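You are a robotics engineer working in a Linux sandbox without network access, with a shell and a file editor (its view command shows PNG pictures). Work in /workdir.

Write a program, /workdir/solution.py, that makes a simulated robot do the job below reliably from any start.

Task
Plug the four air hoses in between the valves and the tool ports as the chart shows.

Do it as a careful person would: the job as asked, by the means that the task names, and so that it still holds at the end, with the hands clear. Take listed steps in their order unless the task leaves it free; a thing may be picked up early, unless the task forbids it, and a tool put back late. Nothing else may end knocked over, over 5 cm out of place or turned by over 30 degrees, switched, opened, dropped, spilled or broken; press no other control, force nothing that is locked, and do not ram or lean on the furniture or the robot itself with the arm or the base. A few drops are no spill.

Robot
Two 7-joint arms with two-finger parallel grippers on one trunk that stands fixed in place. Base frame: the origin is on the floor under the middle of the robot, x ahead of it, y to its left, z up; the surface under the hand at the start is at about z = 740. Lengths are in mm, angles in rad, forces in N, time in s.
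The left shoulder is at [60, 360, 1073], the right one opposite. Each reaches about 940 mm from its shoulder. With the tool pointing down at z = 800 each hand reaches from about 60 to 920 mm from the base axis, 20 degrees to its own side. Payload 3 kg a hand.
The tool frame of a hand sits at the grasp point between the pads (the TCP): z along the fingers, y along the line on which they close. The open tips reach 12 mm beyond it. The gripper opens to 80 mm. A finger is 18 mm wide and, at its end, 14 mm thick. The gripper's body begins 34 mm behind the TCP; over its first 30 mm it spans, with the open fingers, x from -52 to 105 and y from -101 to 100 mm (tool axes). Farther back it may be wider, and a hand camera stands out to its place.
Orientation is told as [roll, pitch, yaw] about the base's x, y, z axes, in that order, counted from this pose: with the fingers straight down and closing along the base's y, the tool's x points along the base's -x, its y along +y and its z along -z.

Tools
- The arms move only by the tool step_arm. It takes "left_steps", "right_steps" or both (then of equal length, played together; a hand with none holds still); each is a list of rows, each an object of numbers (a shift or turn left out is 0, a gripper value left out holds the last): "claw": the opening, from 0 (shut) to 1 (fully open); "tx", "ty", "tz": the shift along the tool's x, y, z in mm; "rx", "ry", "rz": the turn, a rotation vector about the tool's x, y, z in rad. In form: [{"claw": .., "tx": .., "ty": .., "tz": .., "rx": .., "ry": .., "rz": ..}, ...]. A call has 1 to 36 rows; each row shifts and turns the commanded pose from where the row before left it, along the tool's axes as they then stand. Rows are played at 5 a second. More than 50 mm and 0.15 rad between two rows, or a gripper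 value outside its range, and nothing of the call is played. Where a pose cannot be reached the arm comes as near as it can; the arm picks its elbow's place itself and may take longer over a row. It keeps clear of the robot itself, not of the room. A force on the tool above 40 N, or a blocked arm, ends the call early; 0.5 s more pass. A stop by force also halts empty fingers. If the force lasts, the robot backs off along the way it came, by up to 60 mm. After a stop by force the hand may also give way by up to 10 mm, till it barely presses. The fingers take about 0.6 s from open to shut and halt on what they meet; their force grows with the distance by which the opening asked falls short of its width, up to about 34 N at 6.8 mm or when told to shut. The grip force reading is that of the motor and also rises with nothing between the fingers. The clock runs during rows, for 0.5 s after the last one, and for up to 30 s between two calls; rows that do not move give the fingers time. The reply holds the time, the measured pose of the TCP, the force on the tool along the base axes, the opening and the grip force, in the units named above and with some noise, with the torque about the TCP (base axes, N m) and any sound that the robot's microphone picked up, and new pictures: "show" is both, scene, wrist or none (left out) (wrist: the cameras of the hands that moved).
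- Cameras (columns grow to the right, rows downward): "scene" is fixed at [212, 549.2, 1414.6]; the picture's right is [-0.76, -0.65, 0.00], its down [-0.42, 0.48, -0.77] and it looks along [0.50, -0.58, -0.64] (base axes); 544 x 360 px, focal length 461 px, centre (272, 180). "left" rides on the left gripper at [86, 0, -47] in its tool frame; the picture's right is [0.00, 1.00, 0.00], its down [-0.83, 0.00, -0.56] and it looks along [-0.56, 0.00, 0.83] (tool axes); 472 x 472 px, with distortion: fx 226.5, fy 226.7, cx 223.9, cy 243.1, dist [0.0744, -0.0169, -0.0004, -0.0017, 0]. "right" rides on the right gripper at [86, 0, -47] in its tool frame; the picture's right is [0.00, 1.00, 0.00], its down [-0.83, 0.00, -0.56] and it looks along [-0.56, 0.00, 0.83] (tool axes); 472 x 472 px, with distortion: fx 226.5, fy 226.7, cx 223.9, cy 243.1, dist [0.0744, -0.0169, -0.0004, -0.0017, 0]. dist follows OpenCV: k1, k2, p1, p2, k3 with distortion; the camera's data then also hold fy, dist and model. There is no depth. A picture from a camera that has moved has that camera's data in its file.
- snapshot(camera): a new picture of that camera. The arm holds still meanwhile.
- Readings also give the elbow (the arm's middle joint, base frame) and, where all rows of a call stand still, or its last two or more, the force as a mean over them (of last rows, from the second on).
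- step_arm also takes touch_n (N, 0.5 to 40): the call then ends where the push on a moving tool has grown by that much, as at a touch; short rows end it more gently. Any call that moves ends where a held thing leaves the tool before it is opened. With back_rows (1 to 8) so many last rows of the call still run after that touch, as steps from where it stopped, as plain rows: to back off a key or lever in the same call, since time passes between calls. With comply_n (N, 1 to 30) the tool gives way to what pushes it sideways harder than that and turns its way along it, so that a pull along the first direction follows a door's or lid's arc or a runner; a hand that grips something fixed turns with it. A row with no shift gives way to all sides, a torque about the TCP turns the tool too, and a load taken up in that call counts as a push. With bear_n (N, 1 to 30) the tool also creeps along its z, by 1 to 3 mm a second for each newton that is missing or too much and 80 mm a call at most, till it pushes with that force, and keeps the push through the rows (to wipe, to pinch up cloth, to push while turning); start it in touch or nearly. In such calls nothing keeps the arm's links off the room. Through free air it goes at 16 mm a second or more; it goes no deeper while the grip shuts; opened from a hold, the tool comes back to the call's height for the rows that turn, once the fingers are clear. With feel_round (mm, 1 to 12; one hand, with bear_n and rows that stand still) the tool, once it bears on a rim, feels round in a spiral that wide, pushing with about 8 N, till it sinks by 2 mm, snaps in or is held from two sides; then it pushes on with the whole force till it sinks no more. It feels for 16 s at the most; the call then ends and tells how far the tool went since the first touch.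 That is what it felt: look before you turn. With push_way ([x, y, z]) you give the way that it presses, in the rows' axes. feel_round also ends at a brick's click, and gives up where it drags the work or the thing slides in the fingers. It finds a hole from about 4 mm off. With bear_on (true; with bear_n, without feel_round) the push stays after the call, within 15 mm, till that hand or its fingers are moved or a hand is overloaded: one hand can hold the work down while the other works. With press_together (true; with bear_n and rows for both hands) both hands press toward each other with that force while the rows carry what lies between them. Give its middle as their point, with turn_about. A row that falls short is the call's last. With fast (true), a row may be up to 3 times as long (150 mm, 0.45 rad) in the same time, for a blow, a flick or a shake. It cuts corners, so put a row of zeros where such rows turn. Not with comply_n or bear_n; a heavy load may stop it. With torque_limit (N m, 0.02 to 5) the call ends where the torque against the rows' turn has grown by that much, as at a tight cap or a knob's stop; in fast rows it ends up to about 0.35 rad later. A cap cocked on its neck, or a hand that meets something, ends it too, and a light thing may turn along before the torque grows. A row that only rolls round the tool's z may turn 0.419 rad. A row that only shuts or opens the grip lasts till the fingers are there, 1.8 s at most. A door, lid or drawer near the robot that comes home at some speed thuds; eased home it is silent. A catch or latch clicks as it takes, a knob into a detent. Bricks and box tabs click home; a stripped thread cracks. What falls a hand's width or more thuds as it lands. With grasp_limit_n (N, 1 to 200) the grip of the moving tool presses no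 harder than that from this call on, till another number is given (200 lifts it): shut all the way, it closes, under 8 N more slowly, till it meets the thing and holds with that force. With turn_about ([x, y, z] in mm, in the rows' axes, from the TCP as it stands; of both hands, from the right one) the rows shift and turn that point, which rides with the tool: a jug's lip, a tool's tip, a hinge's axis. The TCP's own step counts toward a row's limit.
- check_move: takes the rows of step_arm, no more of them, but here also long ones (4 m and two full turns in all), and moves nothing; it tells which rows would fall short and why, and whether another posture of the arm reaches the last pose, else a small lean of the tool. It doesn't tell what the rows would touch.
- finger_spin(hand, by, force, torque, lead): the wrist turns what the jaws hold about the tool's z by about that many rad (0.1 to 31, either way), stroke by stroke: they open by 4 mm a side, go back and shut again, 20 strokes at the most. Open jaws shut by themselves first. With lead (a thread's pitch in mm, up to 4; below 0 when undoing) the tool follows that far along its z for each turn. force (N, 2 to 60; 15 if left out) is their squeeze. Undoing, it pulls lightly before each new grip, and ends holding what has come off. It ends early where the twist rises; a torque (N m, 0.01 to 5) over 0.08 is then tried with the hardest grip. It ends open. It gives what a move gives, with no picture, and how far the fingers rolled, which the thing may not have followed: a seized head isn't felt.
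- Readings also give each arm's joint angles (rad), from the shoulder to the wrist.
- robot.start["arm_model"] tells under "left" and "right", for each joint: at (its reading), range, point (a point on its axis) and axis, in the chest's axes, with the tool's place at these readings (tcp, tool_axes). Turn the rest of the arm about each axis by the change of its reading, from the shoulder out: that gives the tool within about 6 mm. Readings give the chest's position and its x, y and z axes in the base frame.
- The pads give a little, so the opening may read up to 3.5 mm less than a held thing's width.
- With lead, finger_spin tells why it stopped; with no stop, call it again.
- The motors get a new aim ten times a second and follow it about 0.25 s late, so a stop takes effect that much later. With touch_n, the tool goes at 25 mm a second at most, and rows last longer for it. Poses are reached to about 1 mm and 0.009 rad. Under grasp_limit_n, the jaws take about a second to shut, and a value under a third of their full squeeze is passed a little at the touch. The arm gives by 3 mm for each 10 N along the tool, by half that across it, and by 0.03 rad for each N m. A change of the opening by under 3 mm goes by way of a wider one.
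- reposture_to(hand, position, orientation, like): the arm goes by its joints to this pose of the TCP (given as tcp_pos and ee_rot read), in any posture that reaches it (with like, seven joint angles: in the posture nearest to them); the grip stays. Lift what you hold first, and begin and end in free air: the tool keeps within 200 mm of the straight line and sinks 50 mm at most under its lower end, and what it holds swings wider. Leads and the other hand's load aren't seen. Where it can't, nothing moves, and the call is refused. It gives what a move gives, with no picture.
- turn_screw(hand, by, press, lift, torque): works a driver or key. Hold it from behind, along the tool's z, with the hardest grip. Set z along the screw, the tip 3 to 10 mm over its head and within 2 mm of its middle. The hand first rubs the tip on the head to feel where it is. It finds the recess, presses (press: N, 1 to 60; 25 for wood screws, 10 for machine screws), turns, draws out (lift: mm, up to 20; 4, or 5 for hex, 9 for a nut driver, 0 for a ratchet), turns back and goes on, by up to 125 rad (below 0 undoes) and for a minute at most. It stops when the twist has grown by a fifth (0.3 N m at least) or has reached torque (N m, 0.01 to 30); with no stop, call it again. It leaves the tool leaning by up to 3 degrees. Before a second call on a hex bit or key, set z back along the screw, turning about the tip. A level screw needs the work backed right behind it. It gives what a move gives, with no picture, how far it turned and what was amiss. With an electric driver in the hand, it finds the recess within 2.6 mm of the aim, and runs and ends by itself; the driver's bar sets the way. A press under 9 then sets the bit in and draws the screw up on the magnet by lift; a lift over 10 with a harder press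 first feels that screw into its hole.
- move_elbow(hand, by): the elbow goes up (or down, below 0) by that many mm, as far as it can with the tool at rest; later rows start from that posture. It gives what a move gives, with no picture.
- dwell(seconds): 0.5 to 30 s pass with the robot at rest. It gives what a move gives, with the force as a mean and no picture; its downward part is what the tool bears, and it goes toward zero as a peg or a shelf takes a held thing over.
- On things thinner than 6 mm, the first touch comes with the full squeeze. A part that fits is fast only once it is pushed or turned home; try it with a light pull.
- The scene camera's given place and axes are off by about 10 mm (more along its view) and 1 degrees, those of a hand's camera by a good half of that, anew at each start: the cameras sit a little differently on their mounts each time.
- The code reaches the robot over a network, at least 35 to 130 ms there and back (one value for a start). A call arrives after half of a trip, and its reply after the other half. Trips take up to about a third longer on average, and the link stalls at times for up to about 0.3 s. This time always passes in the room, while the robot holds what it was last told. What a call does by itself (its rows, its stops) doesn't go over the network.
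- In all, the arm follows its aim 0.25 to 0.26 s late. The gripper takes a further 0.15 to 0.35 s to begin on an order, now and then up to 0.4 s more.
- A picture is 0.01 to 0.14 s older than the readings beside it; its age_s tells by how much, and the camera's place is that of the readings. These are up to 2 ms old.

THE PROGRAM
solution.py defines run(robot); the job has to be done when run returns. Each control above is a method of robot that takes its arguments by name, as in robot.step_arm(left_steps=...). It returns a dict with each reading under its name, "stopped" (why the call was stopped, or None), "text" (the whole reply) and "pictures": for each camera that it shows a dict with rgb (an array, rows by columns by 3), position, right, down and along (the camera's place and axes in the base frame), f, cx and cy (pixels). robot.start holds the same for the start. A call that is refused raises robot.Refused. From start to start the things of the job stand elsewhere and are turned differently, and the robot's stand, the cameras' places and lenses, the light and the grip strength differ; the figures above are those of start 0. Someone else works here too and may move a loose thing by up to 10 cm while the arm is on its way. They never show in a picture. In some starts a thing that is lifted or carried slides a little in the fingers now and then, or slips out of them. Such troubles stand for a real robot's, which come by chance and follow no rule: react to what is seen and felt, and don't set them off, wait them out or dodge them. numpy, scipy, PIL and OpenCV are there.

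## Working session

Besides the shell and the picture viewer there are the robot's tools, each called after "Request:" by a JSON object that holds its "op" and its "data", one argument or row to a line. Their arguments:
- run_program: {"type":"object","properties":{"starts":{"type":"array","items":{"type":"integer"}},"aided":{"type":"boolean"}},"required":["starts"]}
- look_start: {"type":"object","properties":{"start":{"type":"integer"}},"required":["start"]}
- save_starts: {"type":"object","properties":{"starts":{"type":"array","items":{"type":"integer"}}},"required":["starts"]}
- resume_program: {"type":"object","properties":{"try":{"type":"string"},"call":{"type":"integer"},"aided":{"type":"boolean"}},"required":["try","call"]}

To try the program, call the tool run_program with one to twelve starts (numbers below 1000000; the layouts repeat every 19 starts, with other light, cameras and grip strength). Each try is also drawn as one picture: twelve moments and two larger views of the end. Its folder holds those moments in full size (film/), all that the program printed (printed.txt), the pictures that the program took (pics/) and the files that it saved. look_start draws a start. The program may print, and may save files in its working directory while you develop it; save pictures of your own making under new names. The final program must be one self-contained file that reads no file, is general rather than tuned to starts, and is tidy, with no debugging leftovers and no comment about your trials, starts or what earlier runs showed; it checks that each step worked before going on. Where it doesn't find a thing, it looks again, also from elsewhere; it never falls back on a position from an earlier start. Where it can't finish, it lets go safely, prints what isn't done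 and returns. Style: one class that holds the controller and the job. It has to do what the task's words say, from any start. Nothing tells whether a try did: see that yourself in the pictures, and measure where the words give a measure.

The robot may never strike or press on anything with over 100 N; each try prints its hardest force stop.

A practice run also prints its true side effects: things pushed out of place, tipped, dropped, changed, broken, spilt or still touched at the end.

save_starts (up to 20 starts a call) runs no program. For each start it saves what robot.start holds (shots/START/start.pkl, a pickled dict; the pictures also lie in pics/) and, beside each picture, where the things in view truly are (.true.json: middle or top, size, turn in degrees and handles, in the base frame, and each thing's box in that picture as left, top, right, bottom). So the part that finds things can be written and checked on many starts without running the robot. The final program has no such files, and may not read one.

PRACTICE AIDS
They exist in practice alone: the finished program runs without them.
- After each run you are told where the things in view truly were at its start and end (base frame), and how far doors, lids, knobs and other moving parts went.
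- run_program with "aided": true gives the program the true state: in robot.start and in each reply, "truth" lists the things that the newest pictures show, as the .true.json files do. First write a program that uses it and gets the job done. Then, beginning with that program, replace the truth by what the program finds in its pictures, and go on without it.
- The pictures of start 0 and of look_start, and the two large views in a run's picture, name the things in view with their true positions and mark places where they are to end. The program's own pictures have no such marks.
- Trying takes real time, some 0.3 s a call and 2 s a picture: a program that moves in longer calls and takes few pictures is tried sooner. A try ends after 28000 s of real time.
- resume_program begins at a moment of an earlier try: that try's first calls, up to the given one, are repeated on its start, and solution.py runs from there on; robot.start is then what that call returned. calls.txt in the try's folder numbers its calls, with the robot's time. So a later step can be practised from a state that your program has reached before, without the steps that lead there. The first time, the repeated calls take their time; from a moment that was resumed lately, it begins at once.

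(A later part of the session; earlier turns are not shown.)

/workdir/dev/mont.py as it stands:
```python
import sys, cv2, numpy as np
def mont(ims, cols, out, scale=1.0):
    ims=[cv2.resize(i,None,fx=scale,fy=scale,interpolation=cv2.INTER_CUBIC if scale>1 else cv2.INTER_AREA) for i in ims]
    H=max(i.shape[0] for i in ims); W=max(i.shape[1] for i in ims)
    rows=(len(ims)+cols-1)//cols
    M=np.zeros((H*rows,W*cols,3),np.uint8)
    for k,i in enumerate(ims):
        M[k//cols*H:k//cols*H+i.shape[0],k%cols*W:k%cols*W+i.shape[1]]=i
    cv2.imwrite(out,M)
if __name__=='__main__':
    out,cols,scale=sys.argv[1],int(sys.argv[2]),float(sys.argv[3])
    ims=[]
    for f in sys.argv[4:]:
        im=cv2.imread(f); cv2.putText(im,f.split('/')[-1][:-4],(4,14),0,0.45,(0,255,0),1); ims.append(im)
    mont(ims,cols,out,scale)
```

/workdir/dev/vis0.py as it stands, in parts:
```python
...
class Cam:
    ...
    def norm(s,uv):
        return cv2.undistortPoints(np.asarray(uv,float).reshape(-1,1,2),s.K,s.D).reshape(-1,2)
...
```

View /workdir/tmp/m.png

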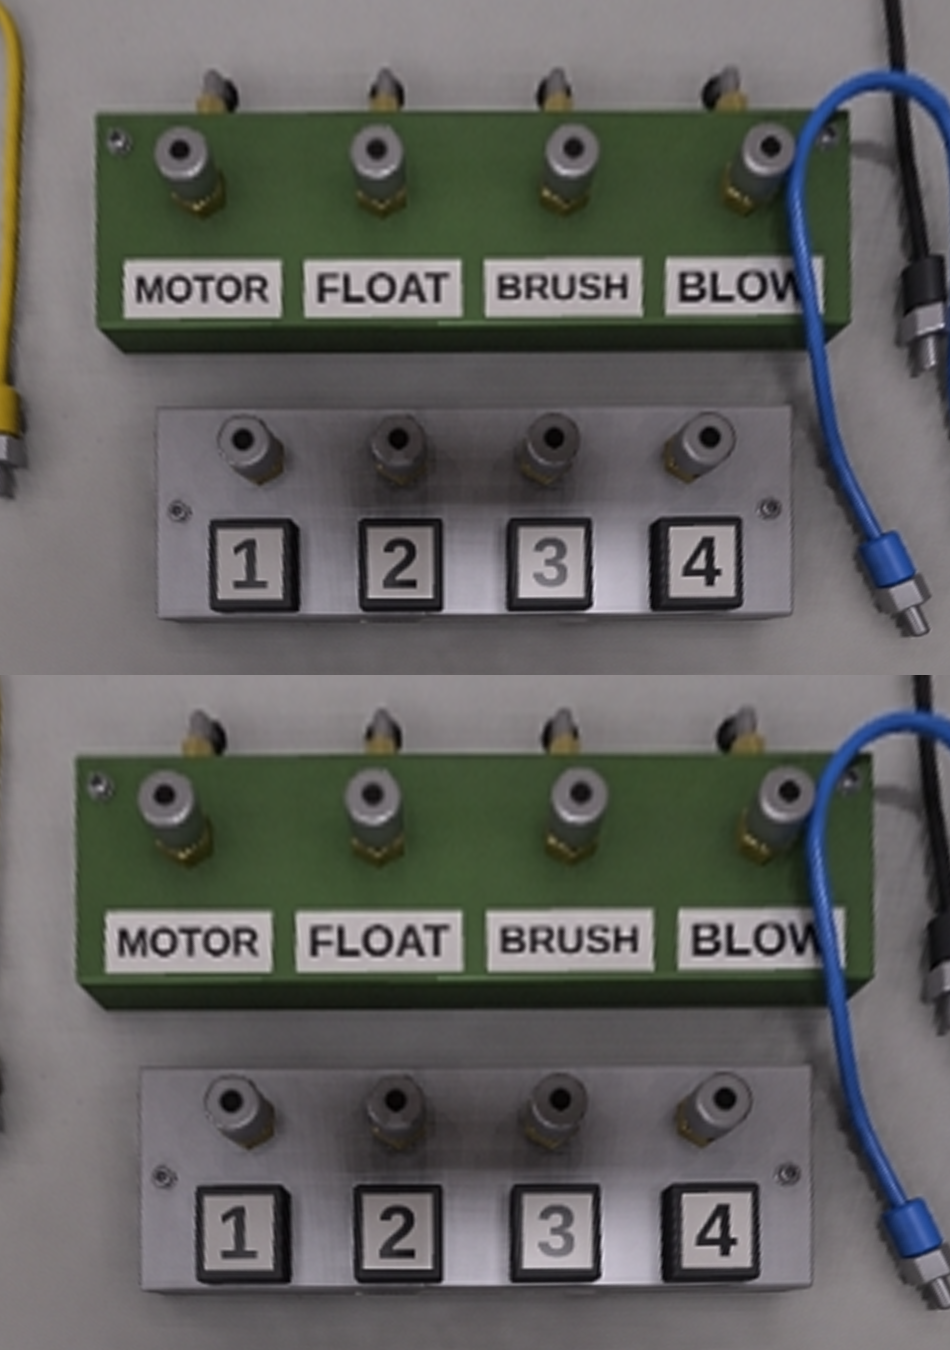

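View /workdir/tmp/m2.png

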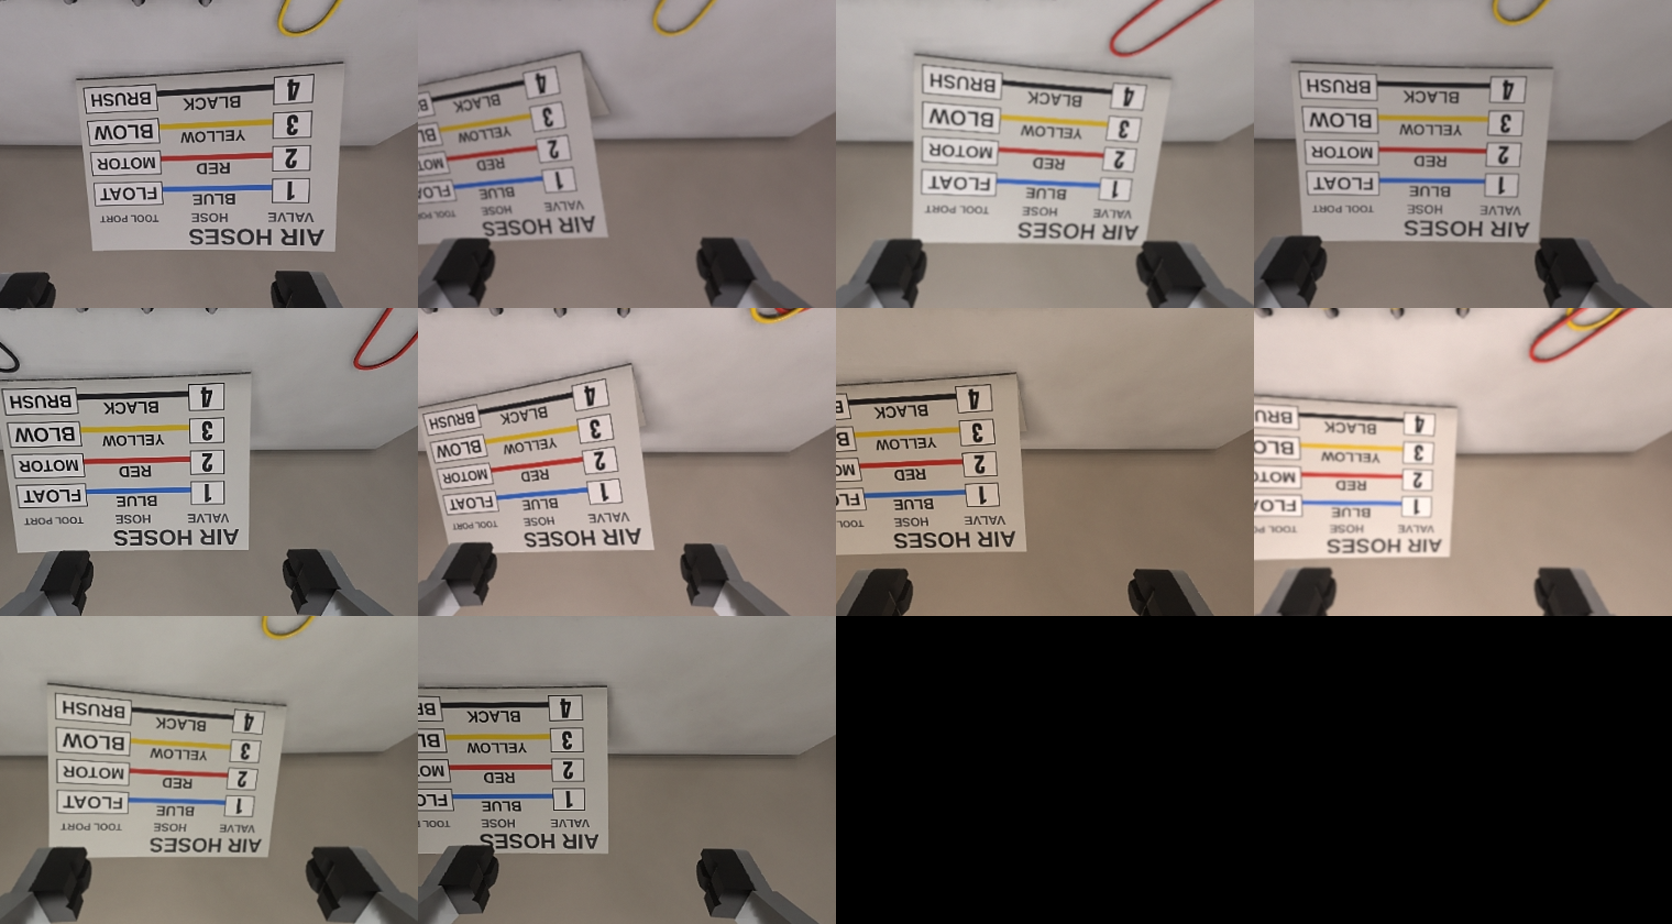

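```bash
mkdir -p /workdir/src; cd /workdir; cat > src/00_head.py <<'E'
"""Plugs four air hoses in between the valves and the tool ports as the chart shows."""
import itertools
from types import SimpleNamespace as Record

import cv2
import numpy as np
from scipy.optimize import least_squares, linear_sum_assignment
from scipy.spatial import cKDTree
from scipy.spatial.transform import Rotation

HANDS = ("left", "right")
SIDE = {"left": 1, "right": -1}
COLOURS = ("red", "yellow", "blue", "black")
UP = np.array([0.0, 0.0, 1.0])
TOOL_DOWN = np.diag([-1.0, 1.0, -1.0])
CAMERA_AT = np.array([86.0, 0.0, -47.0])
CAMERA_LOOK = np.array([-0.5624, 0.0, 0.8269])
TABLE_GUESS = 740.0

# The two manifolds, in mm. A block's frame sits on the table under the middle of its row of
# labels, x towards the sockets. "body" is the block's (x from, x to, half length).
BLOCKS = {
    "valve": Record(pitch=60.1, label=(28.3, 26.4), label_z=37.8, socket_x=46.7, body=(-21, 70, 133)),
    "port": Record(pitch=76.2, label=(24.4, 66.5), label_z=23.5, socket_x=40.3, body=(-15, 76, 161)),
}
BLOCK_TOP = 24.0
SOCKET_TOP = 46.0


class Trouble(Exception):
    """A step did not work out."""


class HoseJob:
    def __init__(self, robot):
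        self.robot = robot
        self.state = dict(robot.start)
        self.mount = {hand: np.zeros(6) for hand in HANDS}
        self.table = TABLE_GUESS
        self.blocks = {}

    # ------------------------------------------------------------------ geometry

    @staticmethod
    def unit(v):
        v = np.asarray(v, float)
        return v / (np.linalg.norm(v, axis=-1, keepdims=True) + 1e-12)

    @staticmethod
    def heading(degrees):
        a = np.radians(degrees)
        return np.stack([np.cos(a), np.sin(a), np.zeros_like(a)], -1)

    @staticmethod
    def upright(yaw=0.0, pitch=0.0):
        return Rotation.from_euler("xyz", [0, pitch, yaw], degrees=True).as_matrix() @ TOOL_DOWN

E
cat > src/20_cam.py <<'E'
    # ------------------------------------------------------------------ cameras

    def make_view(self, camera, picture):
        u, _, vt = np.linalg.svd(np.array([picture["right"], picture["down"], picture["along"]]).T)
        lens = np.array([[picture["f"], 0, picture["cx"]],
                         [0, picture.get("fy", picture["f"]), picture["cy"]], [0, 0, 1]], float)
        view = Record(camera=camera, rgb=np.asarray(picture["rgb"]), lens=lens, maps={},
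                      dist=np.array(picture.get("dist", np.zeros(5)), float),
                      given=(np.array(picture["position"], float), u @ vt))
        return self.remount(view, self.mount.get(camera, np.zeros(6)))

    @staticmethod
    def remount(view, mount):
        p, axes = view.given
        view.p, view.axes = p + axes @ mount[:3], axes @ Rotation.from_rotvec(mount[3:]).as_matrix()
        return view

    @staticmethod
    def project(view, points):
        """Pixels of points; those behind the camera land outside the picture."""
        q = (np.asarray(points) - view.p) @ view.axes
        depth = np.maximum(q[..., 2], 1e-3)
        x, y = np.clip(q[..., 0] / depth, -1.8, 1.8), np.clip(q[..., 1] / depth, -1.8, 1.8)
        k1, k2, p1, p2, k3 = view.dist
        r = x * x + y * y
        bounded = np.minimum(r, 2.4)
        f = 1 + bounded * (k1 + bounded * (k2 + bounded * k3))
        return np.stack([(x * f + 2 * p1 * x * y + p2 * (r + 2 * x * x)) * view.lens[0, 0] + view.lens[0, 2],
                         (y * f + p1 * (r + 2 * y * y) + 2 * p2 * x * y) * view.lens[1, 1] + view.lens[1, 2]], -1)

    @staticmethod
    def undistort(view, pixels):
        return cv2.undistortPoints(np.asarray(pixels, float).reshape(-1, 1, 2), view.lens, view.dist)[:, 0]

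    def rays(self, view, pixels):
        flat = self.undistort(view, pixels)
        return self.unit(np.c_[flat, np.ones(len(flat))] @ view.axes.T)

    def on_plane(self, view, pixels, z):
        d = self.rays(view, pixels)
        return view.p + d * ((z - view.p[2]) / np.minimum(d[:, 2], -1e-3))[:, None]

    @staticmethod
    def sample(image, pixels, outside=0.0):
        flat = np.asarray(pixels, np.float32).reshape(-1, 2)
        count = len(flat)
        grid = np.pad(flat, ((0, -count % 256), (0, 0))).reshape(-1, 256, 2)
        values = cv2.remap(image, grid, None, cv2.INTER_LINEAR, borderValue=[outside] * 4)
        return values.reshape(-1, *image.shape[2:])[:count].reshape(np.shape(pixels)[:-1] + image.shape[2:])

    def colour_map(self, view, name):
        """How much each pixel looks like the named colour, from 0 to 1."""
        if name not in view.maps:
            rgb = view.rgb.astype(np.float32)
            top = rgb.max(2)
            greyish = (rgb.min(2) > 0.6 * top) & (top >= np.percentile(top, 60))
            white = np.median(rgb[greyish], 0) if greyish.any() else np.full(3, 150.0, np.float32)
            r, g, b = np.moveaxis(rgb / white, 2, 0)
            top = np.maximum(np.maximum(r, g), b)
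            ramp = lambda value, low, high: np.clip((value - low) / (high - low), 0, 1).astype(np.float32)
            view.maps.update(
                grey=(r + g + b) / 3,
                white=np.minimum(np.minimum(r, g), b),
                red=ramp((r - np.maximum(g, b)) / (r + 0.08), 0.12, 0.5),
                yellow=ramp((np.minimum(r, 1.25 * g) - b) / (r + 0.08), 0.15, 0.65) * ramp(r / (g + 0.01), 0.85, 1.0)
                * ramp(g / (r + 0.01), 0.5, 0.65),
                blue=ramp((b - np.maximum(r, g)) / (b + 0.08), 0.08, 0.33),
                green=ramp((g - np.maximum(r, b)) / (g + 0.08), 0.08, 0.24),
                black=ramp(top, 0.55, 0.2) * ramp((top - np.minimum(np.minimum(r, g), b)) / (top + 0.15), 0.4, 0.2))
        return view.maps[name]

E
cat > src/30_survey.py <<'E'
    # ------------------------------------------------------------------ the blocks and the chart

    def on_block(self, name, points, pose=None):
        pose = self.blocks[name] if pose is None else pose
        return Rotation.from_rotvec([0, 0, pose[3]]).apply(np.reshape(points, (-1, 3))).reshape(np.shape(points)) + pose[:3]

    @staticmethod
    def label_corners(name):
        block = BLOCKS[name]
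        return np.array([[[sx * block.label[0] / 2, (1.5 - i) * block.pitch + sy * block.label[1] / 2, block.label_z]
                          for sx, sy in ((1, 1), (1, -1), (-1, -1), (-1, 1))] for i in range(4)])

    def socket(self, name, index):
        block = BLOCKS[name]
        return self.on_block(name, [block.socket_x, (1.5 - index) * block.pitch, SOCKET_TOP])

    def green_block(self, view):
        """The middle of the green block as this view shows it, or None."""
        mask = cv2.morphologyEx((self.colour_map(view, "green") > 0.5).astype(np.uint8), cv2.MORPH_CLOSE, np.ones((7, 7)))
        for outline in sorted(cv2.findContours(mask, cv2.RETR_EXTERNAL, cv2.CHAIN_APPROX_NONE)[0], key=len, reverse=True)[:4]:
            points = self.on_plane(view, outline[:, 0], self.table + BLOCK_TOP)
            middle, size, _ = cv2.minAreaRect(points[:, :2].astype(np.float32))
            if 200 < max(size) < 420 and 50 < min(size) < 170 and np.hypot(*middle) < 1100:
                return np.array([*middle, self.table + BLOCK_TOP])
        return None

    def match_block(self, view, name, around):
        """The rough pose of a block, from its row of labels in a view from above."""
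        block, step = BLOCKS[name], 2.0
        x, y = np.meshgrid(np.arange(-18, 19, step), np.arange(-160, 161, step), indexing="ij")
        beside = np.min([abs(y - (1.5 - i) * block.pitch) for i in range(4)], 0)
        outside = np.maximum(abs(x) - block.label[0] / 2, beside - block.label[1] / 2)
        template = np.where(outside < 0, 0.8, 0.15 if name == "port" else np.where(outside < 5, 0.0, 0.7)).astype(np.float32)
        u, v = np.meshgrid(np.arange(-230, 231, step), np.arange(-330, 331, step), indexing="ij")
        grid = np.stack([u, v, np.full_like(u, block.label_z)], -1)
        best = (0.0, None)
        for yaw in np.radians(np.arange(-50, 51, 2.0)):
            frame = np.array([around[0], around[1], self.table, yaw])
            flat = self.sample(self.colour_map(view, "white"), self.project(view, self.on_block(name, grid, frame)), 0.7)
            _, score, _, (col, row) = cv2.minMaxLoc(cv2.matchTemplate(flat, template, cv2.TM_CCOEFF_NORMED))
            if score > best[0]:
                best = (score, np.r_[self.on_block(name, [u[row, col] + 18, v[row, col] + 160, 0], frame), yaw])
        return best

    def white_quads(self, view):
        """The corners of all light four-sided patches, to a fraction of a pixel."""
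        light, found = self.colour_map(view, "white"), []
        for level in np.arange(0.35, 1.4, 0.1):
            for outline in cv2.findContours((light > level).astype(np.uint8), cv2.RETR_CCOMP, cv2.CHAIN_APPROX_NONE)[0]:
                area = -cv2.contourArea(outline, True)
                if not 250 < area < 12000:
                    continue
                hull = cv2.convexHull(outline)
                quad = cv2.approxPolyDP(hull, 0.025 * cv2.arcLength(hull, True), True)[:, 0].astype(np.float32)
                if (len(quad) == 4 and min(area, cv2.contourArea(quad)) > 0.9 * cv2.contourArea(hull)
                        and quad.min() > 4 and quad.max() < len(light) - 5
                        and all(np.linalg.norm(quad.mean(0) - other.mean(0)) > 6 for other in found)):
                    found.append(quad)
        return [self.sharpen_quad(view, self.sharpen_quad(view, quad)) for quad in found]

    def sharpen_quad(self, view, quad):
        lines, across = [], np.arange(-2.5, 2.51, 0.25)
        for a, b in zip(quad, np.roll(quad, -1, 0)):
            normal = self.unit([b[1] - a[1], a[0] - b[0]])
            normal *= np.sign(normal @ (a - quad.mean(0)))
            along = a + np.linspace(0.15, 0.85, 12)[:, None] * (b - a)
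            values = self.sample(self.colour_map(view, "white"), along[:, None] + across[:, None] * normal)
            fall = np.maximum(values[:, :-1] - values[:, 1:], 0) ** 2 + 1e-12
            edge = self.undistort(view, along + (fall @ (across[:-1] + 0.125) / fall.sum(1))[:, None] * normal)
            normal = np.linalg.svd(edge - edge.mean(0))[2][1]
            lines.append([*normal, -normal @ edge.mean(0)])
        corners = np.cross(np.roll(lines, 1, 0), lines)
        return self.project(view, view.p + corners / corners[:, 2:] @ view.axes.T)

    def adjust(self, views):
        """Fits the mounts of the hand cameras and the poses of the blocks to the corners of the labels."""
        quads = [self.white_quads(view) for view in views]

        def apply(x):
            self.mount = {"left": x[:6], "right": x[6:12]}
            self.blocks = {"valve": x[[12, 13, 14, 15]], "port": x[[16, 17, 14, 18]]}
            for view in views:
                self.remount(view, self.mount[view.camera])
            return np.concatenate([self.on_block(name, self.label_corners(name)) for name in BLOCKS])

        def errors(x):
            labels = apply(x)
            return np.concatenate([(self.project(view, labels[index]) - quad).ravel() for view, index, quad in pairs]
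                                  + [0.3 * x[:12] / np.tile([6, 6, 6, 0.01, 0.01, 0.01], 2)])

        x = np.r_[self.mount["left"], self.mount["right"], self.blocks["valve"], self.blocks["port"][[0, 1, 3]]]
        for reach in (24.0, 8.0, 2.5):
            labels, pairs = apply(x), []
            for view, found in zip(views, quads):
                for (index, label), quad in itertools.product(enumerate(labels), found):
                    seen = self.on_plane(view, quad, label[0, 2])
                    shift = seen.mean(0) - label.mean(0)
                    gaps = np.linalg.norm(label[:, None] + shift - seen, axis=2)
                    if np.linalg.norm(shift) < reach and gaps.min(1).max() < 1.5 + reach / 5:
                        pairs.append((view, index, quad[gaps.argmin(1)]))
            counts = [sum(view.camera == hand and index // 4 == block for view, index, _ in pairs)
                      for hand in HANDS for block in (0, 1)]
            if min(counts) < 4:
                return False
            fit = least_squares(errors, x, loss="soft_l1", f_scale=0.4, x_scale="jac")
            x = fit.x
        apply(x)
        self.table = x[14]
        return np.median(abs(fit.fun)) < 0.6

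    def label_pictures(self, views, name):
        """For each label of a block its upright picture, from the view that shows it largest."""
        pictures = []
        for corners in self.on_block(name, self.label_corners(name)):
            down, right = np.meshgrid(np.linspace(0.06, 0.94, 36), np.linspace(0.03, 0.97, 96 if name == "port" else 36), indexing="ij")
            grid = corners[0] + right[..., None] * (corners[1] - corners[0]) + down[..., None] * (corners[3] - corners[0])
            layers = [self.sample(self.colour_map(view, "grey"), self.project(view, grid)) for view in views]
            pictures.append(np.median([(layer - layer.mean()) / (layer.std() + 1e-6) for layer in layers], 0).astype(np.float32))
        return pictures

    def chart_bars(self, view, colour):
        """The two ends, in reading order, of each straight level bar of that colour."""
        reading, bars = np.cross(view.axes[:, 2], UP), []
        count, parts = cv2.connectedComponents((self.colour_map(view, colour) > 0.4).astype(np.uint8))
        for part in np.flatnonzero(np.bincount(parts.ravel())[1:] > 80) + 1:
            points = self.undistort(view, np.argwhere(parts == part)[:, ::-1])
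            axes = np.linalg.svd(points - points.mean(0), full_matrices=False)[2]
            along, across = axes @ (points - points.mean(0)).T
            if along.std() > 10 * across.std():
                ends = points.mean(0) + np.percentile(along, [0.5, 99.5])[:, None] * axes[0]
                bars.append(ends[np.argsort(ends @ (reading @ view.axes)[:2])])
        return bars

    def chart_cells(self, view):
        """For each colour the upright pictures of the number and the word at the ends of its bar."""
        def cell(transform, left, right, row, half, width):
            grid = np.stack(np.meshgrid(np.linspace(left, right, width), np.linspace(row - half, row + half, 40)), -1)
            flat = cv2.perspectiveTransform(grid, transform)
            return self.project(view, view.p + np.dstack([flat, np.ones(flat.shape[:2])]) @ view.axes.T)

        best = (0.5, None, None)
        for bars in itertools.product(*(self.chart_bars(view, colour) for colour in COLOURS[:3])):
            order = np.argsort([-bar.mean(0) @ view.axes[2, :2] for bar in bars])
            ends = np.concatenate([bars[i] for i in order])
            for black in range(4):
                rows = [row for row in range(4) if row != black]
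                model = np.array([[end, row] for row in rows for end in (0.0, 1.0)])
                transform = cv2.findHomography(model, ends)[0]
                if transform is None:
                    continue
                misfit = abs(cv2.perspectiveTransform(model[None], transform)[0] - ends).max() * view.lens[0, 0]
                dark = self.sample(self.colour_map(view, "grey"), cell(transform, 0.05, 0.95, black, 0.2, 40), 1.0)
                score = 1 - np.percentile(dark.min(0), 90) / np.percentile(dark, 90) - 0.05 * misfit
                if score > best[0]:
                    best = (score, transform, dict(zip([COLOURS[i] for i in order] + ["black"], rows + [black])))
        _, transform, rows = best
        if transform is None:
            return None
        grey = self.colour_map(view, "grey")
        return {"valve": [self.sample(grey, cell(transform, -0.40, 0.02, rows[colour], 0.45, 60)) for colour in COLOURS],
                "port": [self.sample(grey, cell(transform, 0.98, 1.76, rows[colour], 0.45, 110)) for colour in COLOURS]}

    @staticmethod
    def likeness(label, cell):
        """How well the writing on a label matches that in a cell of the chart, whatever its size."""
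        ink = label < (np.percentile(label, 5) + np.percentile(label, 80)) / 2
        rows, cols = np.flatnonzero(ink.mean(1) > 0.08), np.flatnonzero(ink.mean(0) > 0.05)
        if len(rows) < 4 or len(cols) < 4:
            return 0.0
        text = label[max(rows[0] - 2, 0):rows[-1] + 3, max(cols[0] - 2, 0):cols[-1] + 3]
        return max(cv2.matchTemplate(cell, cv2.resize(text, (int(width * cell.shape[1]), height), interpolation=cv2.INTER_AREA),
                                     cv2.TM_CCOEFF_NORMED).max()
                   for width in np.arange(0.25, 0.95, 0.025) for height in range(16, 34, 2))

    def read_chart(self, view, labels):
        """For each colour its valve and its port, or None if this view leaves doubt."""
        cells = self.chart_cells(view)
        if cells is None:
            return None
        chart = {colour: {} for colour in COLOURS}
        for name in BLOCKS:
            scores = np.array([[self.likeness(label, cell) for label in labels[name]] for cell in cells[name]])
            ranking = sorted((scores[range(4), choice].sum(), choice) for choice in itertools.permutations(range(4)))
            self.debug_scores = scores; print(name, round(ranking[-1][0],2), round(ranking[-2][0],2))
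            if ranking[-1][0] < 2.6 or ranking[-1][0] - ranking[-2][0] < 0.12:
                return None
            for colour, index in zip(COLOURS, ranking[-1][1]):
                chart[colour][name] = index
        return chart

E
cat > dev/off.py <<'E'
import sys,pickle,glob,time,types,numpy as np,cv2
sys.path.insert(0,'/workdir/dev')
from mont import mont
np.set_printoptions(precision=2,suppress=True,linewidth=200)
src=''.join(open(f).read() for f in sorted(glob.glob('/workdir/src/*.py')))
open('/workdir/tmp/main.py','w').write(src); sys.path.insert(0,'/workdir/tmp')
from main import *
def job(k=0):
    S=pickle.load(open(f'/workdir/shots/{k%19}/start.pkl','rb'))
    return HoseJob(types.SimpleNamespace(start=S)),S
E
cat > tmp/t1.py <<'E'
import sys; sys.path.insert(0,'dev')
from off import *
cal={}; ims=[]
for k in (0,2,3,4,9,11,12,13,17,18):
    j,S=job(k); L=pickle.load(open(f'runs/012_start{k}/log.pkl','rb')); t=time.time()
    g=[j.green_block(j.make_view(c,p)) for c,p in S['pictures'].items()]
    V=[j.make_view(l['cam'],l['pic']) for l in L if l['name']=='cal']
    c=j.green_block(V[0]); print(k,g,c)
    for n in BLOCKS:
        s,p=j.match_block(V[0],n,c); j.blocks[n]=p; print('  ',n,round(s,2),p)
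    ok=j.adjust(V); print('  ',ok,j.mount['left']*[1,1,1,57,57,57],j.mount['right']*[1,1,1,57,57,57],j.socket('valve',0),j.socket('valve',3),j.socket('port',0),j.socket('port',3),time.time()-t)
    cal[k]=(j.mount,j.blocks,j.table)
    lab={n:j.label_pictures([V[0],V[4]],n) for n in BLOCKS}
    v=j.make_view('left',L[4]['pic']); print('  ',j.read_chart(v,lab),time.time()-t)
    ce=j.chart_cells(v)
    if ce: 
        a=np.hstack([np.vstack(ce['valve']),np.vstack(ce['port'])])*180; b=np.hstack([np.vstack(lab['valve']),np.vstack(lab['port'])])*50+150
        ims.append(cv2.cvtColor(np.clip(np.hstack([a,np.pad(b,((0,16),(0,0)))]),0,255).astype(np.uint8),cv2.COLOR_GRAY2BGR))
mont(ims,5,'tmp/m.png',1)
pickle.dump(cal,open('tmp/cal012.pkl','wb'))
E
python tmp/t1.py
```

```text
0 [array([762.9 , -49.15, 764.  ]), array([754.53, -55.15, 764.  ]), array([760.76, -61.17, 764.  ])] [759.43 -47.29 764.  ]
   valve 0.61 [611.43 -57.29 740.     0.  ]
   port 0.7 [733.43 -55.29 740.     0.  ]
   True [ 6.76 -6.25  4.35  0.27  0.    0.1 ] [ 2.44 -0.41  6.32  0.06  0.09  0.1 ] [652.66  40.62 786.67] [ 652.37 -139.68  786.67] [765.07  64.55 786.67] [ 764.67 -164.05  786.67] 2.0804481506347656
valve 3.26 3.06
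port 3.38 2.91
   {'red': {'valve': 1, 'port': 0}, 'yellow': {'valve': 2, 'port': 3}, 'blue': {'valve': 0, 'port': 1}, 'black': {'valve': 3, 'port': 2}} 4.149762153625488
2 [array([770.77, -82.55, 764.  ]), array([747.03, -61.78, 764.  ]), array([747.23, -35.6 , 764.  ])] [745.16 -48.93 764.  ]
   valve 0.61 [603.16 -48.93 740.     0.  ]
   port 0.86 [721.16 -48.93 740.     0.  ]
   True [ 2.    2.08 -0.18 -0.25 -0.27  0.12] [ 3.25 -1.57 -3.9   0.18  0.81 -0.35] [652.33  40.85 786.49] [ 652.39 -139.45  786.49] [764.54  64.99 786.49] [ 764.61 -163.61  786.49] 2.323612689971924
valve 3.26 3.21
   None 3.3212239742279053
3 [array([771.27, -28.17, 764.  ]), array([745.43, -48.09, 764.  ]), array([739.42, -37.09, 764.  ])] [745.58 -41.63 764.  ]
   valve 0.67 [599.58 -43.63 740.     0.  ]
   port 0.87 [719.58 -41.63 740.     0.  ]
   True [-5.96  3.57  2.95 -0.12 -0.31 -0.32] [-4.68  1.46  5.4  -0.24  0.53 -0.86] [651.07  39.78 786.94] [ 652.28 -140.52  786.94] [763.29  64.53 786.94] [ 764.5  -164.06  786.94] 2.29365873336792
valve 3.14 3.06
   None 3.299811840057373
4 [array([751.86, -83.9 , 764.  ]), array([751.46, -41.79, 764.  ]), array([741.91, -37.49, 764.  ])] [745.47 -43.84 764.  ]
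   valve 0.66 [599.47 -49.84 740.     0.  ]
   port 0.83 [719.47 -49.84 740.     0.  ]
   True [ 0.87  4.13  2.18 -0.05 -0.04 -0.54] [-3.48  0.85 16.46  0.26  0.4  -0.33] [651.74  40.47 786.84] [ 652.39 -139.83  786.84] [764.03  64.91 786.84] [ 764.64 -163.69  786.84] 2.2305545806884766
valve 3.18 3.04
port 3.53 3.06
   {'red': {'valve': 1, 'port': 0}, 'yellow': {'valve': 2, 'port': 3}, 'blue': {'valve': 0, 'port': 1}, 'black': {'valve': 3, 'port': 2}} 4.85545015335083
9 [array([763.46, -40.39, 764.  ]), array([739.42, -60.84, 764.  ]), array([748.61, -45.46, 764.  ])] [749.72 -49.3  764.  ]
   valve 0.48 [607.72 -49.3  740.     0.  ]
   port 0.71 [725.72 -49.3  740.     0.  ]
   True [-3.29 -1.   -7.52 -0.17  0.22  0.33] [ 1.16  1.22 -8.24 -0.3   0.23 -0.41] [652.22  39.22 786.93] [ 652.51 -141.08  786.93] [764.51  63.48 786.93] [ 764.84 -165.12  786.93] 2.2967259883880615
valve 3.23 3.04
port 3.66 3.02
   {'red': {'valve': 1, 'port': 0}, 'yellow': {'valve': 2, 'port': 3}, 'blue': {'valve': 0, 'port': 1}, 'black': {'valve': 3, 'port': 2}} 4.3132102489471436
11 [array([ 759.66, -110.32,  764.  ]), array([761.9, -58.3, 764. ]), array([742.27, -49.44, 764.  ])] [748.28 -55.14 764.  ]
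   valve 0.42 [608.28 -53.14 740.     0.  ]
   port 0.72 [724.28 -55.14 740.     0.  ]
   True [  3.46   0.8  -11.32   0.24   0.16  -0.47] [ 3.27 -7.95 -3.86  0.45  0.56 -0.19] [651.27  39.05 786.76] [ 651.46 -141.25  786.76] [763.61  63.27 786.76] [ 763.68 -165.33  786.76] 2.202345609664917
valve 3.35 3.19
port 3.78 3.2
   {'red': {'valve': 1, 'port': 0}, 'yellow': {'valve': 2, 'port': 3}, 'blue': {'valve': 0, 'port': 1}, 'black': {'valve': 3, 'port': 2}} 4.237819194793701
12 [array([750.67, -92.14, 764.  ]), array([751.06, -52.32, 764.  ]), array([749.42, -54.1 , 764.  ])] [754.26 -51.29 764.  ]
   valve 0.64 [606.26 -49.29 740.     0.  ]
   port 0.73 [728.26 -51.29 740.     0.  ]
   True [-2.2  -3.69  4.73 -0.37  0.3  -0.14] [ 3.24 -1.94 -0.33  0.09 -0.2   0.13] [652.67  39.11 787.13] [ 652.56 -141.19  787.13] [765.15  63.17 787.13] [ 764.91 -165.43  787.13] 1.8801088333129883
valve 3.36 3.15
port 3.78 3.11
   {'red': {'valve': 1, 'port': 0}, 'yellow': {'valve': 2, 'port': 3}, 'blue': {'valve': 0, 'port': 1}, 'black': {'valve': 3, 'port': 2}} 3.793452739715576
13 [array([782.25, -81.84, 764.  ]), array([751.76, -49.73, 764.  ]), array([762.68, -36.37, 764.  ])] [760.08 -48.56 764.  ]
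   valve 0.67 [614.08 -50.56 740.     0.  ]
   port 0.87 [734.08 -48.56 740.     0.  ]
   True [ 0.8  -5.36 -3.76  0.58 -0.41  0.06] [ 2.17  0.54  4.26  0.56 -0.06  0.27] [651.11  39.37 786.72] [ 651.41 -140.93  786.72] [763.24  63.8  786.72] [ 763.71 -164.8   786.72] 1.7211873531341553
valve 3.2 3.13
   None 2.583651065826416
17 [array([725.27, -10.93, 764.  ]), array([743.86, -55.62, 764.  ]), array([735.3 , -38.89, 764.  ])] [739.75 -42.95 764.  ]
   valve 0.62 [593.75 -42.95 740.     0.  ]
   port 0.85 [713.75 -42.95 740.     0.  ]
   True [-5.81  8.82  4.92 -0.19 -0.28  0.26] [-1.69  1.86 -3.23  0.14  0.38  0.02] [652.38  40.19 786.94] [ 652.36 -140.11  786.94] [764.59  64.28 786.94] [ 764.52 -164.32  786.94] 1.9726297855377197
valve 3.08 2.96
   None 2.7825522422790527
18 [array([757.29, -79.42, 764.  ]), array([742.13, -61.9 , 764.  ]), array([730.4 , -41.49, 764.  ])] [740.38 -55.39 764.  ]
   valve 0.47 [598.38 -47.39 740.     0.  ]
   port 0.68 [714.38 -49.39 740.     0.  ]
   True [ 2.77  3.79 -2.32 -0.64 -0.81 -0.48] [-4.1   2.14  0.09 -0.24 -0.44  0.04] [651.9   39.59 786.78] [ 650.92 -140.71  786.78] [764.31  63.11 786.78] [ 763.07 -165.48  786.78] 2.003669261932373
valve 3.31 3.09
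port 3.3 2.82
   {'red': {'valve': 1, 'port': 0}, 'yellow': {'valve': 2, 'port': 3}, 'blue': {'valve': 0, 'port': 1}, 'black': {'valve': 3, 'port': 2}} 4.35228157043457
```

View /workdir/tmp/m.png

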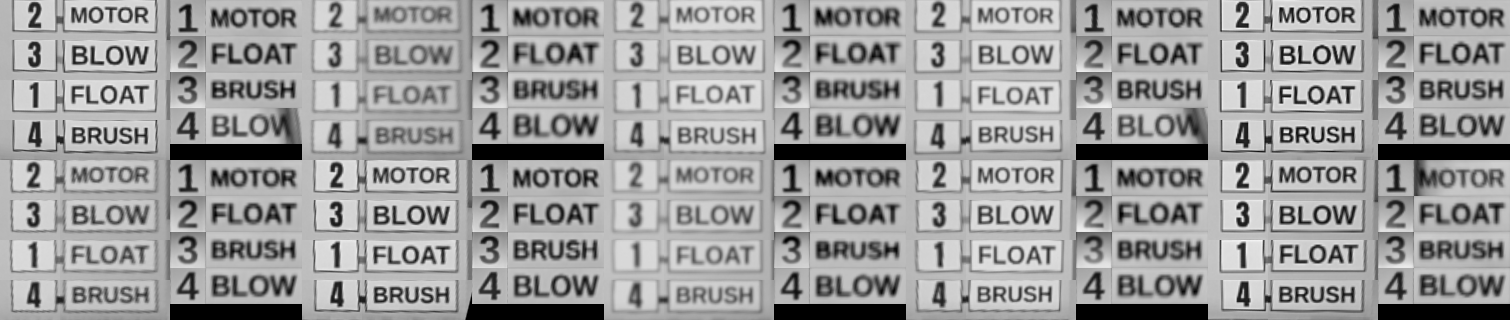

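```bash
cd /workdir; python - <<'E'
import re
s=open('src/30_survey.py').read()
a=s.index('    @staticmethod\n    def likeness'); b=s.index('    def read_chart')
s=s[:a]+'''    @staticmethod
    def digit_likeness(label, cell):
        """How well two digits match once both are scaled to the same box."""
        shapes = []
        for picture in (label, cell):
            ink = picture < (np.percentile(picture, 3) + np.percentile(picture, 75)) / 2
            count, _, boxes, middles = cv2.connectedComponentsWithStats(ink.astype(np.uint8))
            if count < 2:
                return 0.0
            off_centre = np.linalg.norm(middles[1:] - np.array(picture.shape[::-1]) / 2, axis=1)
            x, y, width, height, _ = boxes[1 + np.argmax(boxes[1:, 4] / (3 + off_centre))]
            shapes.append(cv2.GaussianBlur(cv2.resize(picture[y:y + height, x:x + width], (16, 24)), (0, 0), 1.2).ravel())
        return np.corrcoef(shapes)[0, 1]

    @staticmethod
    def word_likeness(label, cell):
        """How well the word on a label matches that in a cell of the chart, whatever its size."""
        return max(cv2.matchTemplate(cell, cv2.resize(label[5:-5, 3:-3], (width, height), interpolation=cv2.INTER_AREA),
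                                     cv2.TM_CCOEFF_NORMED).max() for width in range(70, 104, 2) for height in range(18, 34, 2))

'''+s[b:]
s=s.replace('''        for name in BLOCKS:
            scores = np.array([[self.likeness(''','''        for name, likeness in (("valve", self.digit_likeness), ("port", self.word_likeness)):
            scores = np.array([[likeness(''').replace('cell(transform, -0.40, 0.02, rows[colour], 0.45, 60)','cell(transform, -0.28, -0.04, rows[colour], 0.38, 40)')
open('src/30_survey.py','w').write(s)
s=open('src/00_head.py').read().replace('label_z=37.8','label_z=38.6').replace('label_z=23.5','label_z=24.3')
open('src/00_head.py','w').write(s)
s=open('tmp/t1.py').read().replace("[V[0],V[4]]","V").replace("g=[j.green_block(j.make_view(c,p)) for c,p in S['pictures'].items()]","g=0").replace("print('  ',n,round(s,2),p)","").replace("print('  ',ok,j.mount","0 and print('  ',ok,j.mount")
open('tmp/t1.py','w').write(s)
E
python tmp/t1.py | grep -v "^[0-9]"
```

```text
valve 2.87 2.32
port 3.56 3.02
   {'red': {'valve': 1, 'port': 0}, 'yellow': {'valve': 2, 'port': 3}, 'blue': {'valve': 0, 'port': 1}, 'black': {'valve': 3, 'port': 2}} 5.16434383392334
valve 3.13 2.48
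port 3.87 3.35
   {'red': {'valve': 1, 'port': 0}, 'yellow': {'valve': 2, 'port': 3}, 'blue': {'valve': 0, 'port': 1}, 'black': {'valve': 3, 'port': 2}} 5.177619457244873
valve 3.11 2.46
port 3.76 3.21
   {'red': {'valve': 1, 'port': 0}, 'yellow': {'valve': 2, 'port': 3}, 'blue': {'valve': 0, 'port': 1}, 'black': {'valve': 3, 'port': 2}} 4.623227834701538
valve 2.93 2.4
port 3.62 3.08
   {'red': {'valve': 1, 'port': 0}, 'yellow': {'valve': 2, 'port': 3}, 'blue': {'valve': 0, 'port': 1}, 'black': {'valve': 3, 'port': 2}} 4.553445100784302
valve 2.77 2.37
port 3.65 3.07
   {'red': {'valve': 1, 'port': 0}, 'yellow': {'valve': 2, 'port': 3}, 'blue': {'valve': 0, 'port': 1}, 'black': {'valve': 3, 'port': 2}} 5.3243749141693115
valve 2.86 2.44
port 3.87 3.29
   {'red': {'valve': 1, 'port': 0}, 'yellow': {'valve': 2, 'port': 3}, 'blue': {'valve': 0, 'port': 1}, 'black': {'valve': 3, 'port': 2}} 4.991475820541382
valve 2.78 2.39
port 3.77 3.19
   {'red': {'valve': 1, 'port': 0}, 'yellow': {'valve': 2, 'port': 3}, 'blue': {'valve': 0, 'port': 1}, 'black': {'valve': 3, 'port': 2}} 4.5554516315460205
valve 2.79 2.33
port 3.85 3.32
   {'red': {'valve': 1, 'port': 0}, 'yellow': {'valve': 2, 'port': 3}, 'blue': {'valve': 0, 'port': 1}, 'black': {'valve': 3, 'port': 2}} 4.8662824630737305
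valve 2.99 2.41
port 3.69 3.13
   {'red': {'valve': 1, 'port': 0}, 'yellow': {'valve': 2, 'port': 3}, 'blue': {'valve': 0, 'port': 1}, 'black': {'valve': 3, 'port': 2}} 5.458558082580566
valve 2.91 2.4
port 3.46 2.93
   {'red': {'valve': 1, 'port': 0}, 'yellow': {'valve': 2, 'port': 3}, 'blue': {'valve': 0, 'port': 1}, 'black': {'valve': 3, 'port': 2}} 4.7500834465026855
```

```bash
cd /workdir; sed -i 's/            self.debug_scores = scores; print(name.*$//; s/ranking\[-1\]\[0\] < 2.6 or ranking\[-1\]\[0\] - ranking\[-2\]\[0\] < 0.12/ranking[-1][0] < 2.2 or ranking[-1][0] - ranking[-2][0] < 0.2/' src/30_survey.py; python - <<'E'
s=open('/workdir/src/30_survey.py').read().replace("permutations(range(4)))\n\n","permutations(range(4)))\n"); open('/workdir/src/30_survey.py','w').write(s)
E
cat > tmp/t2.py <<'E'
import sys; sys.path.insert(0,'dev')
from off import *
cal=pickle.load(open('tmp/cal012.pkl','rb')); ims=[]
for k in (3,4,11,13):
    j,S=job(k); L=pickle.load(open(f'runs/012_start{k}/log.pkl','rb')); j.mount,j.blocks,j.table=cal[k]
    for i in (5,11):
        v=j.make_view(L[i]['cam'],L[i]['pic'])
        m=np.full((472,472,3),255.)
        for c,col in dict(red=(0,0,255),yellow=(0,220,220),blue=(255,0,0),black=(0,0,0),green=(0,160,0)).items():
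            a=j.colour_map(v,c)[...,None]; m=m*(1-a)+a*np.array(col)
        ims+=[v.rgb[60:400,:,::-1],m.astype(np.uint8)[60:400]]
mont(ims,4,'tmp/m.png',0.95)
E
python tmp/t2.py
```

```text
(no output)
```

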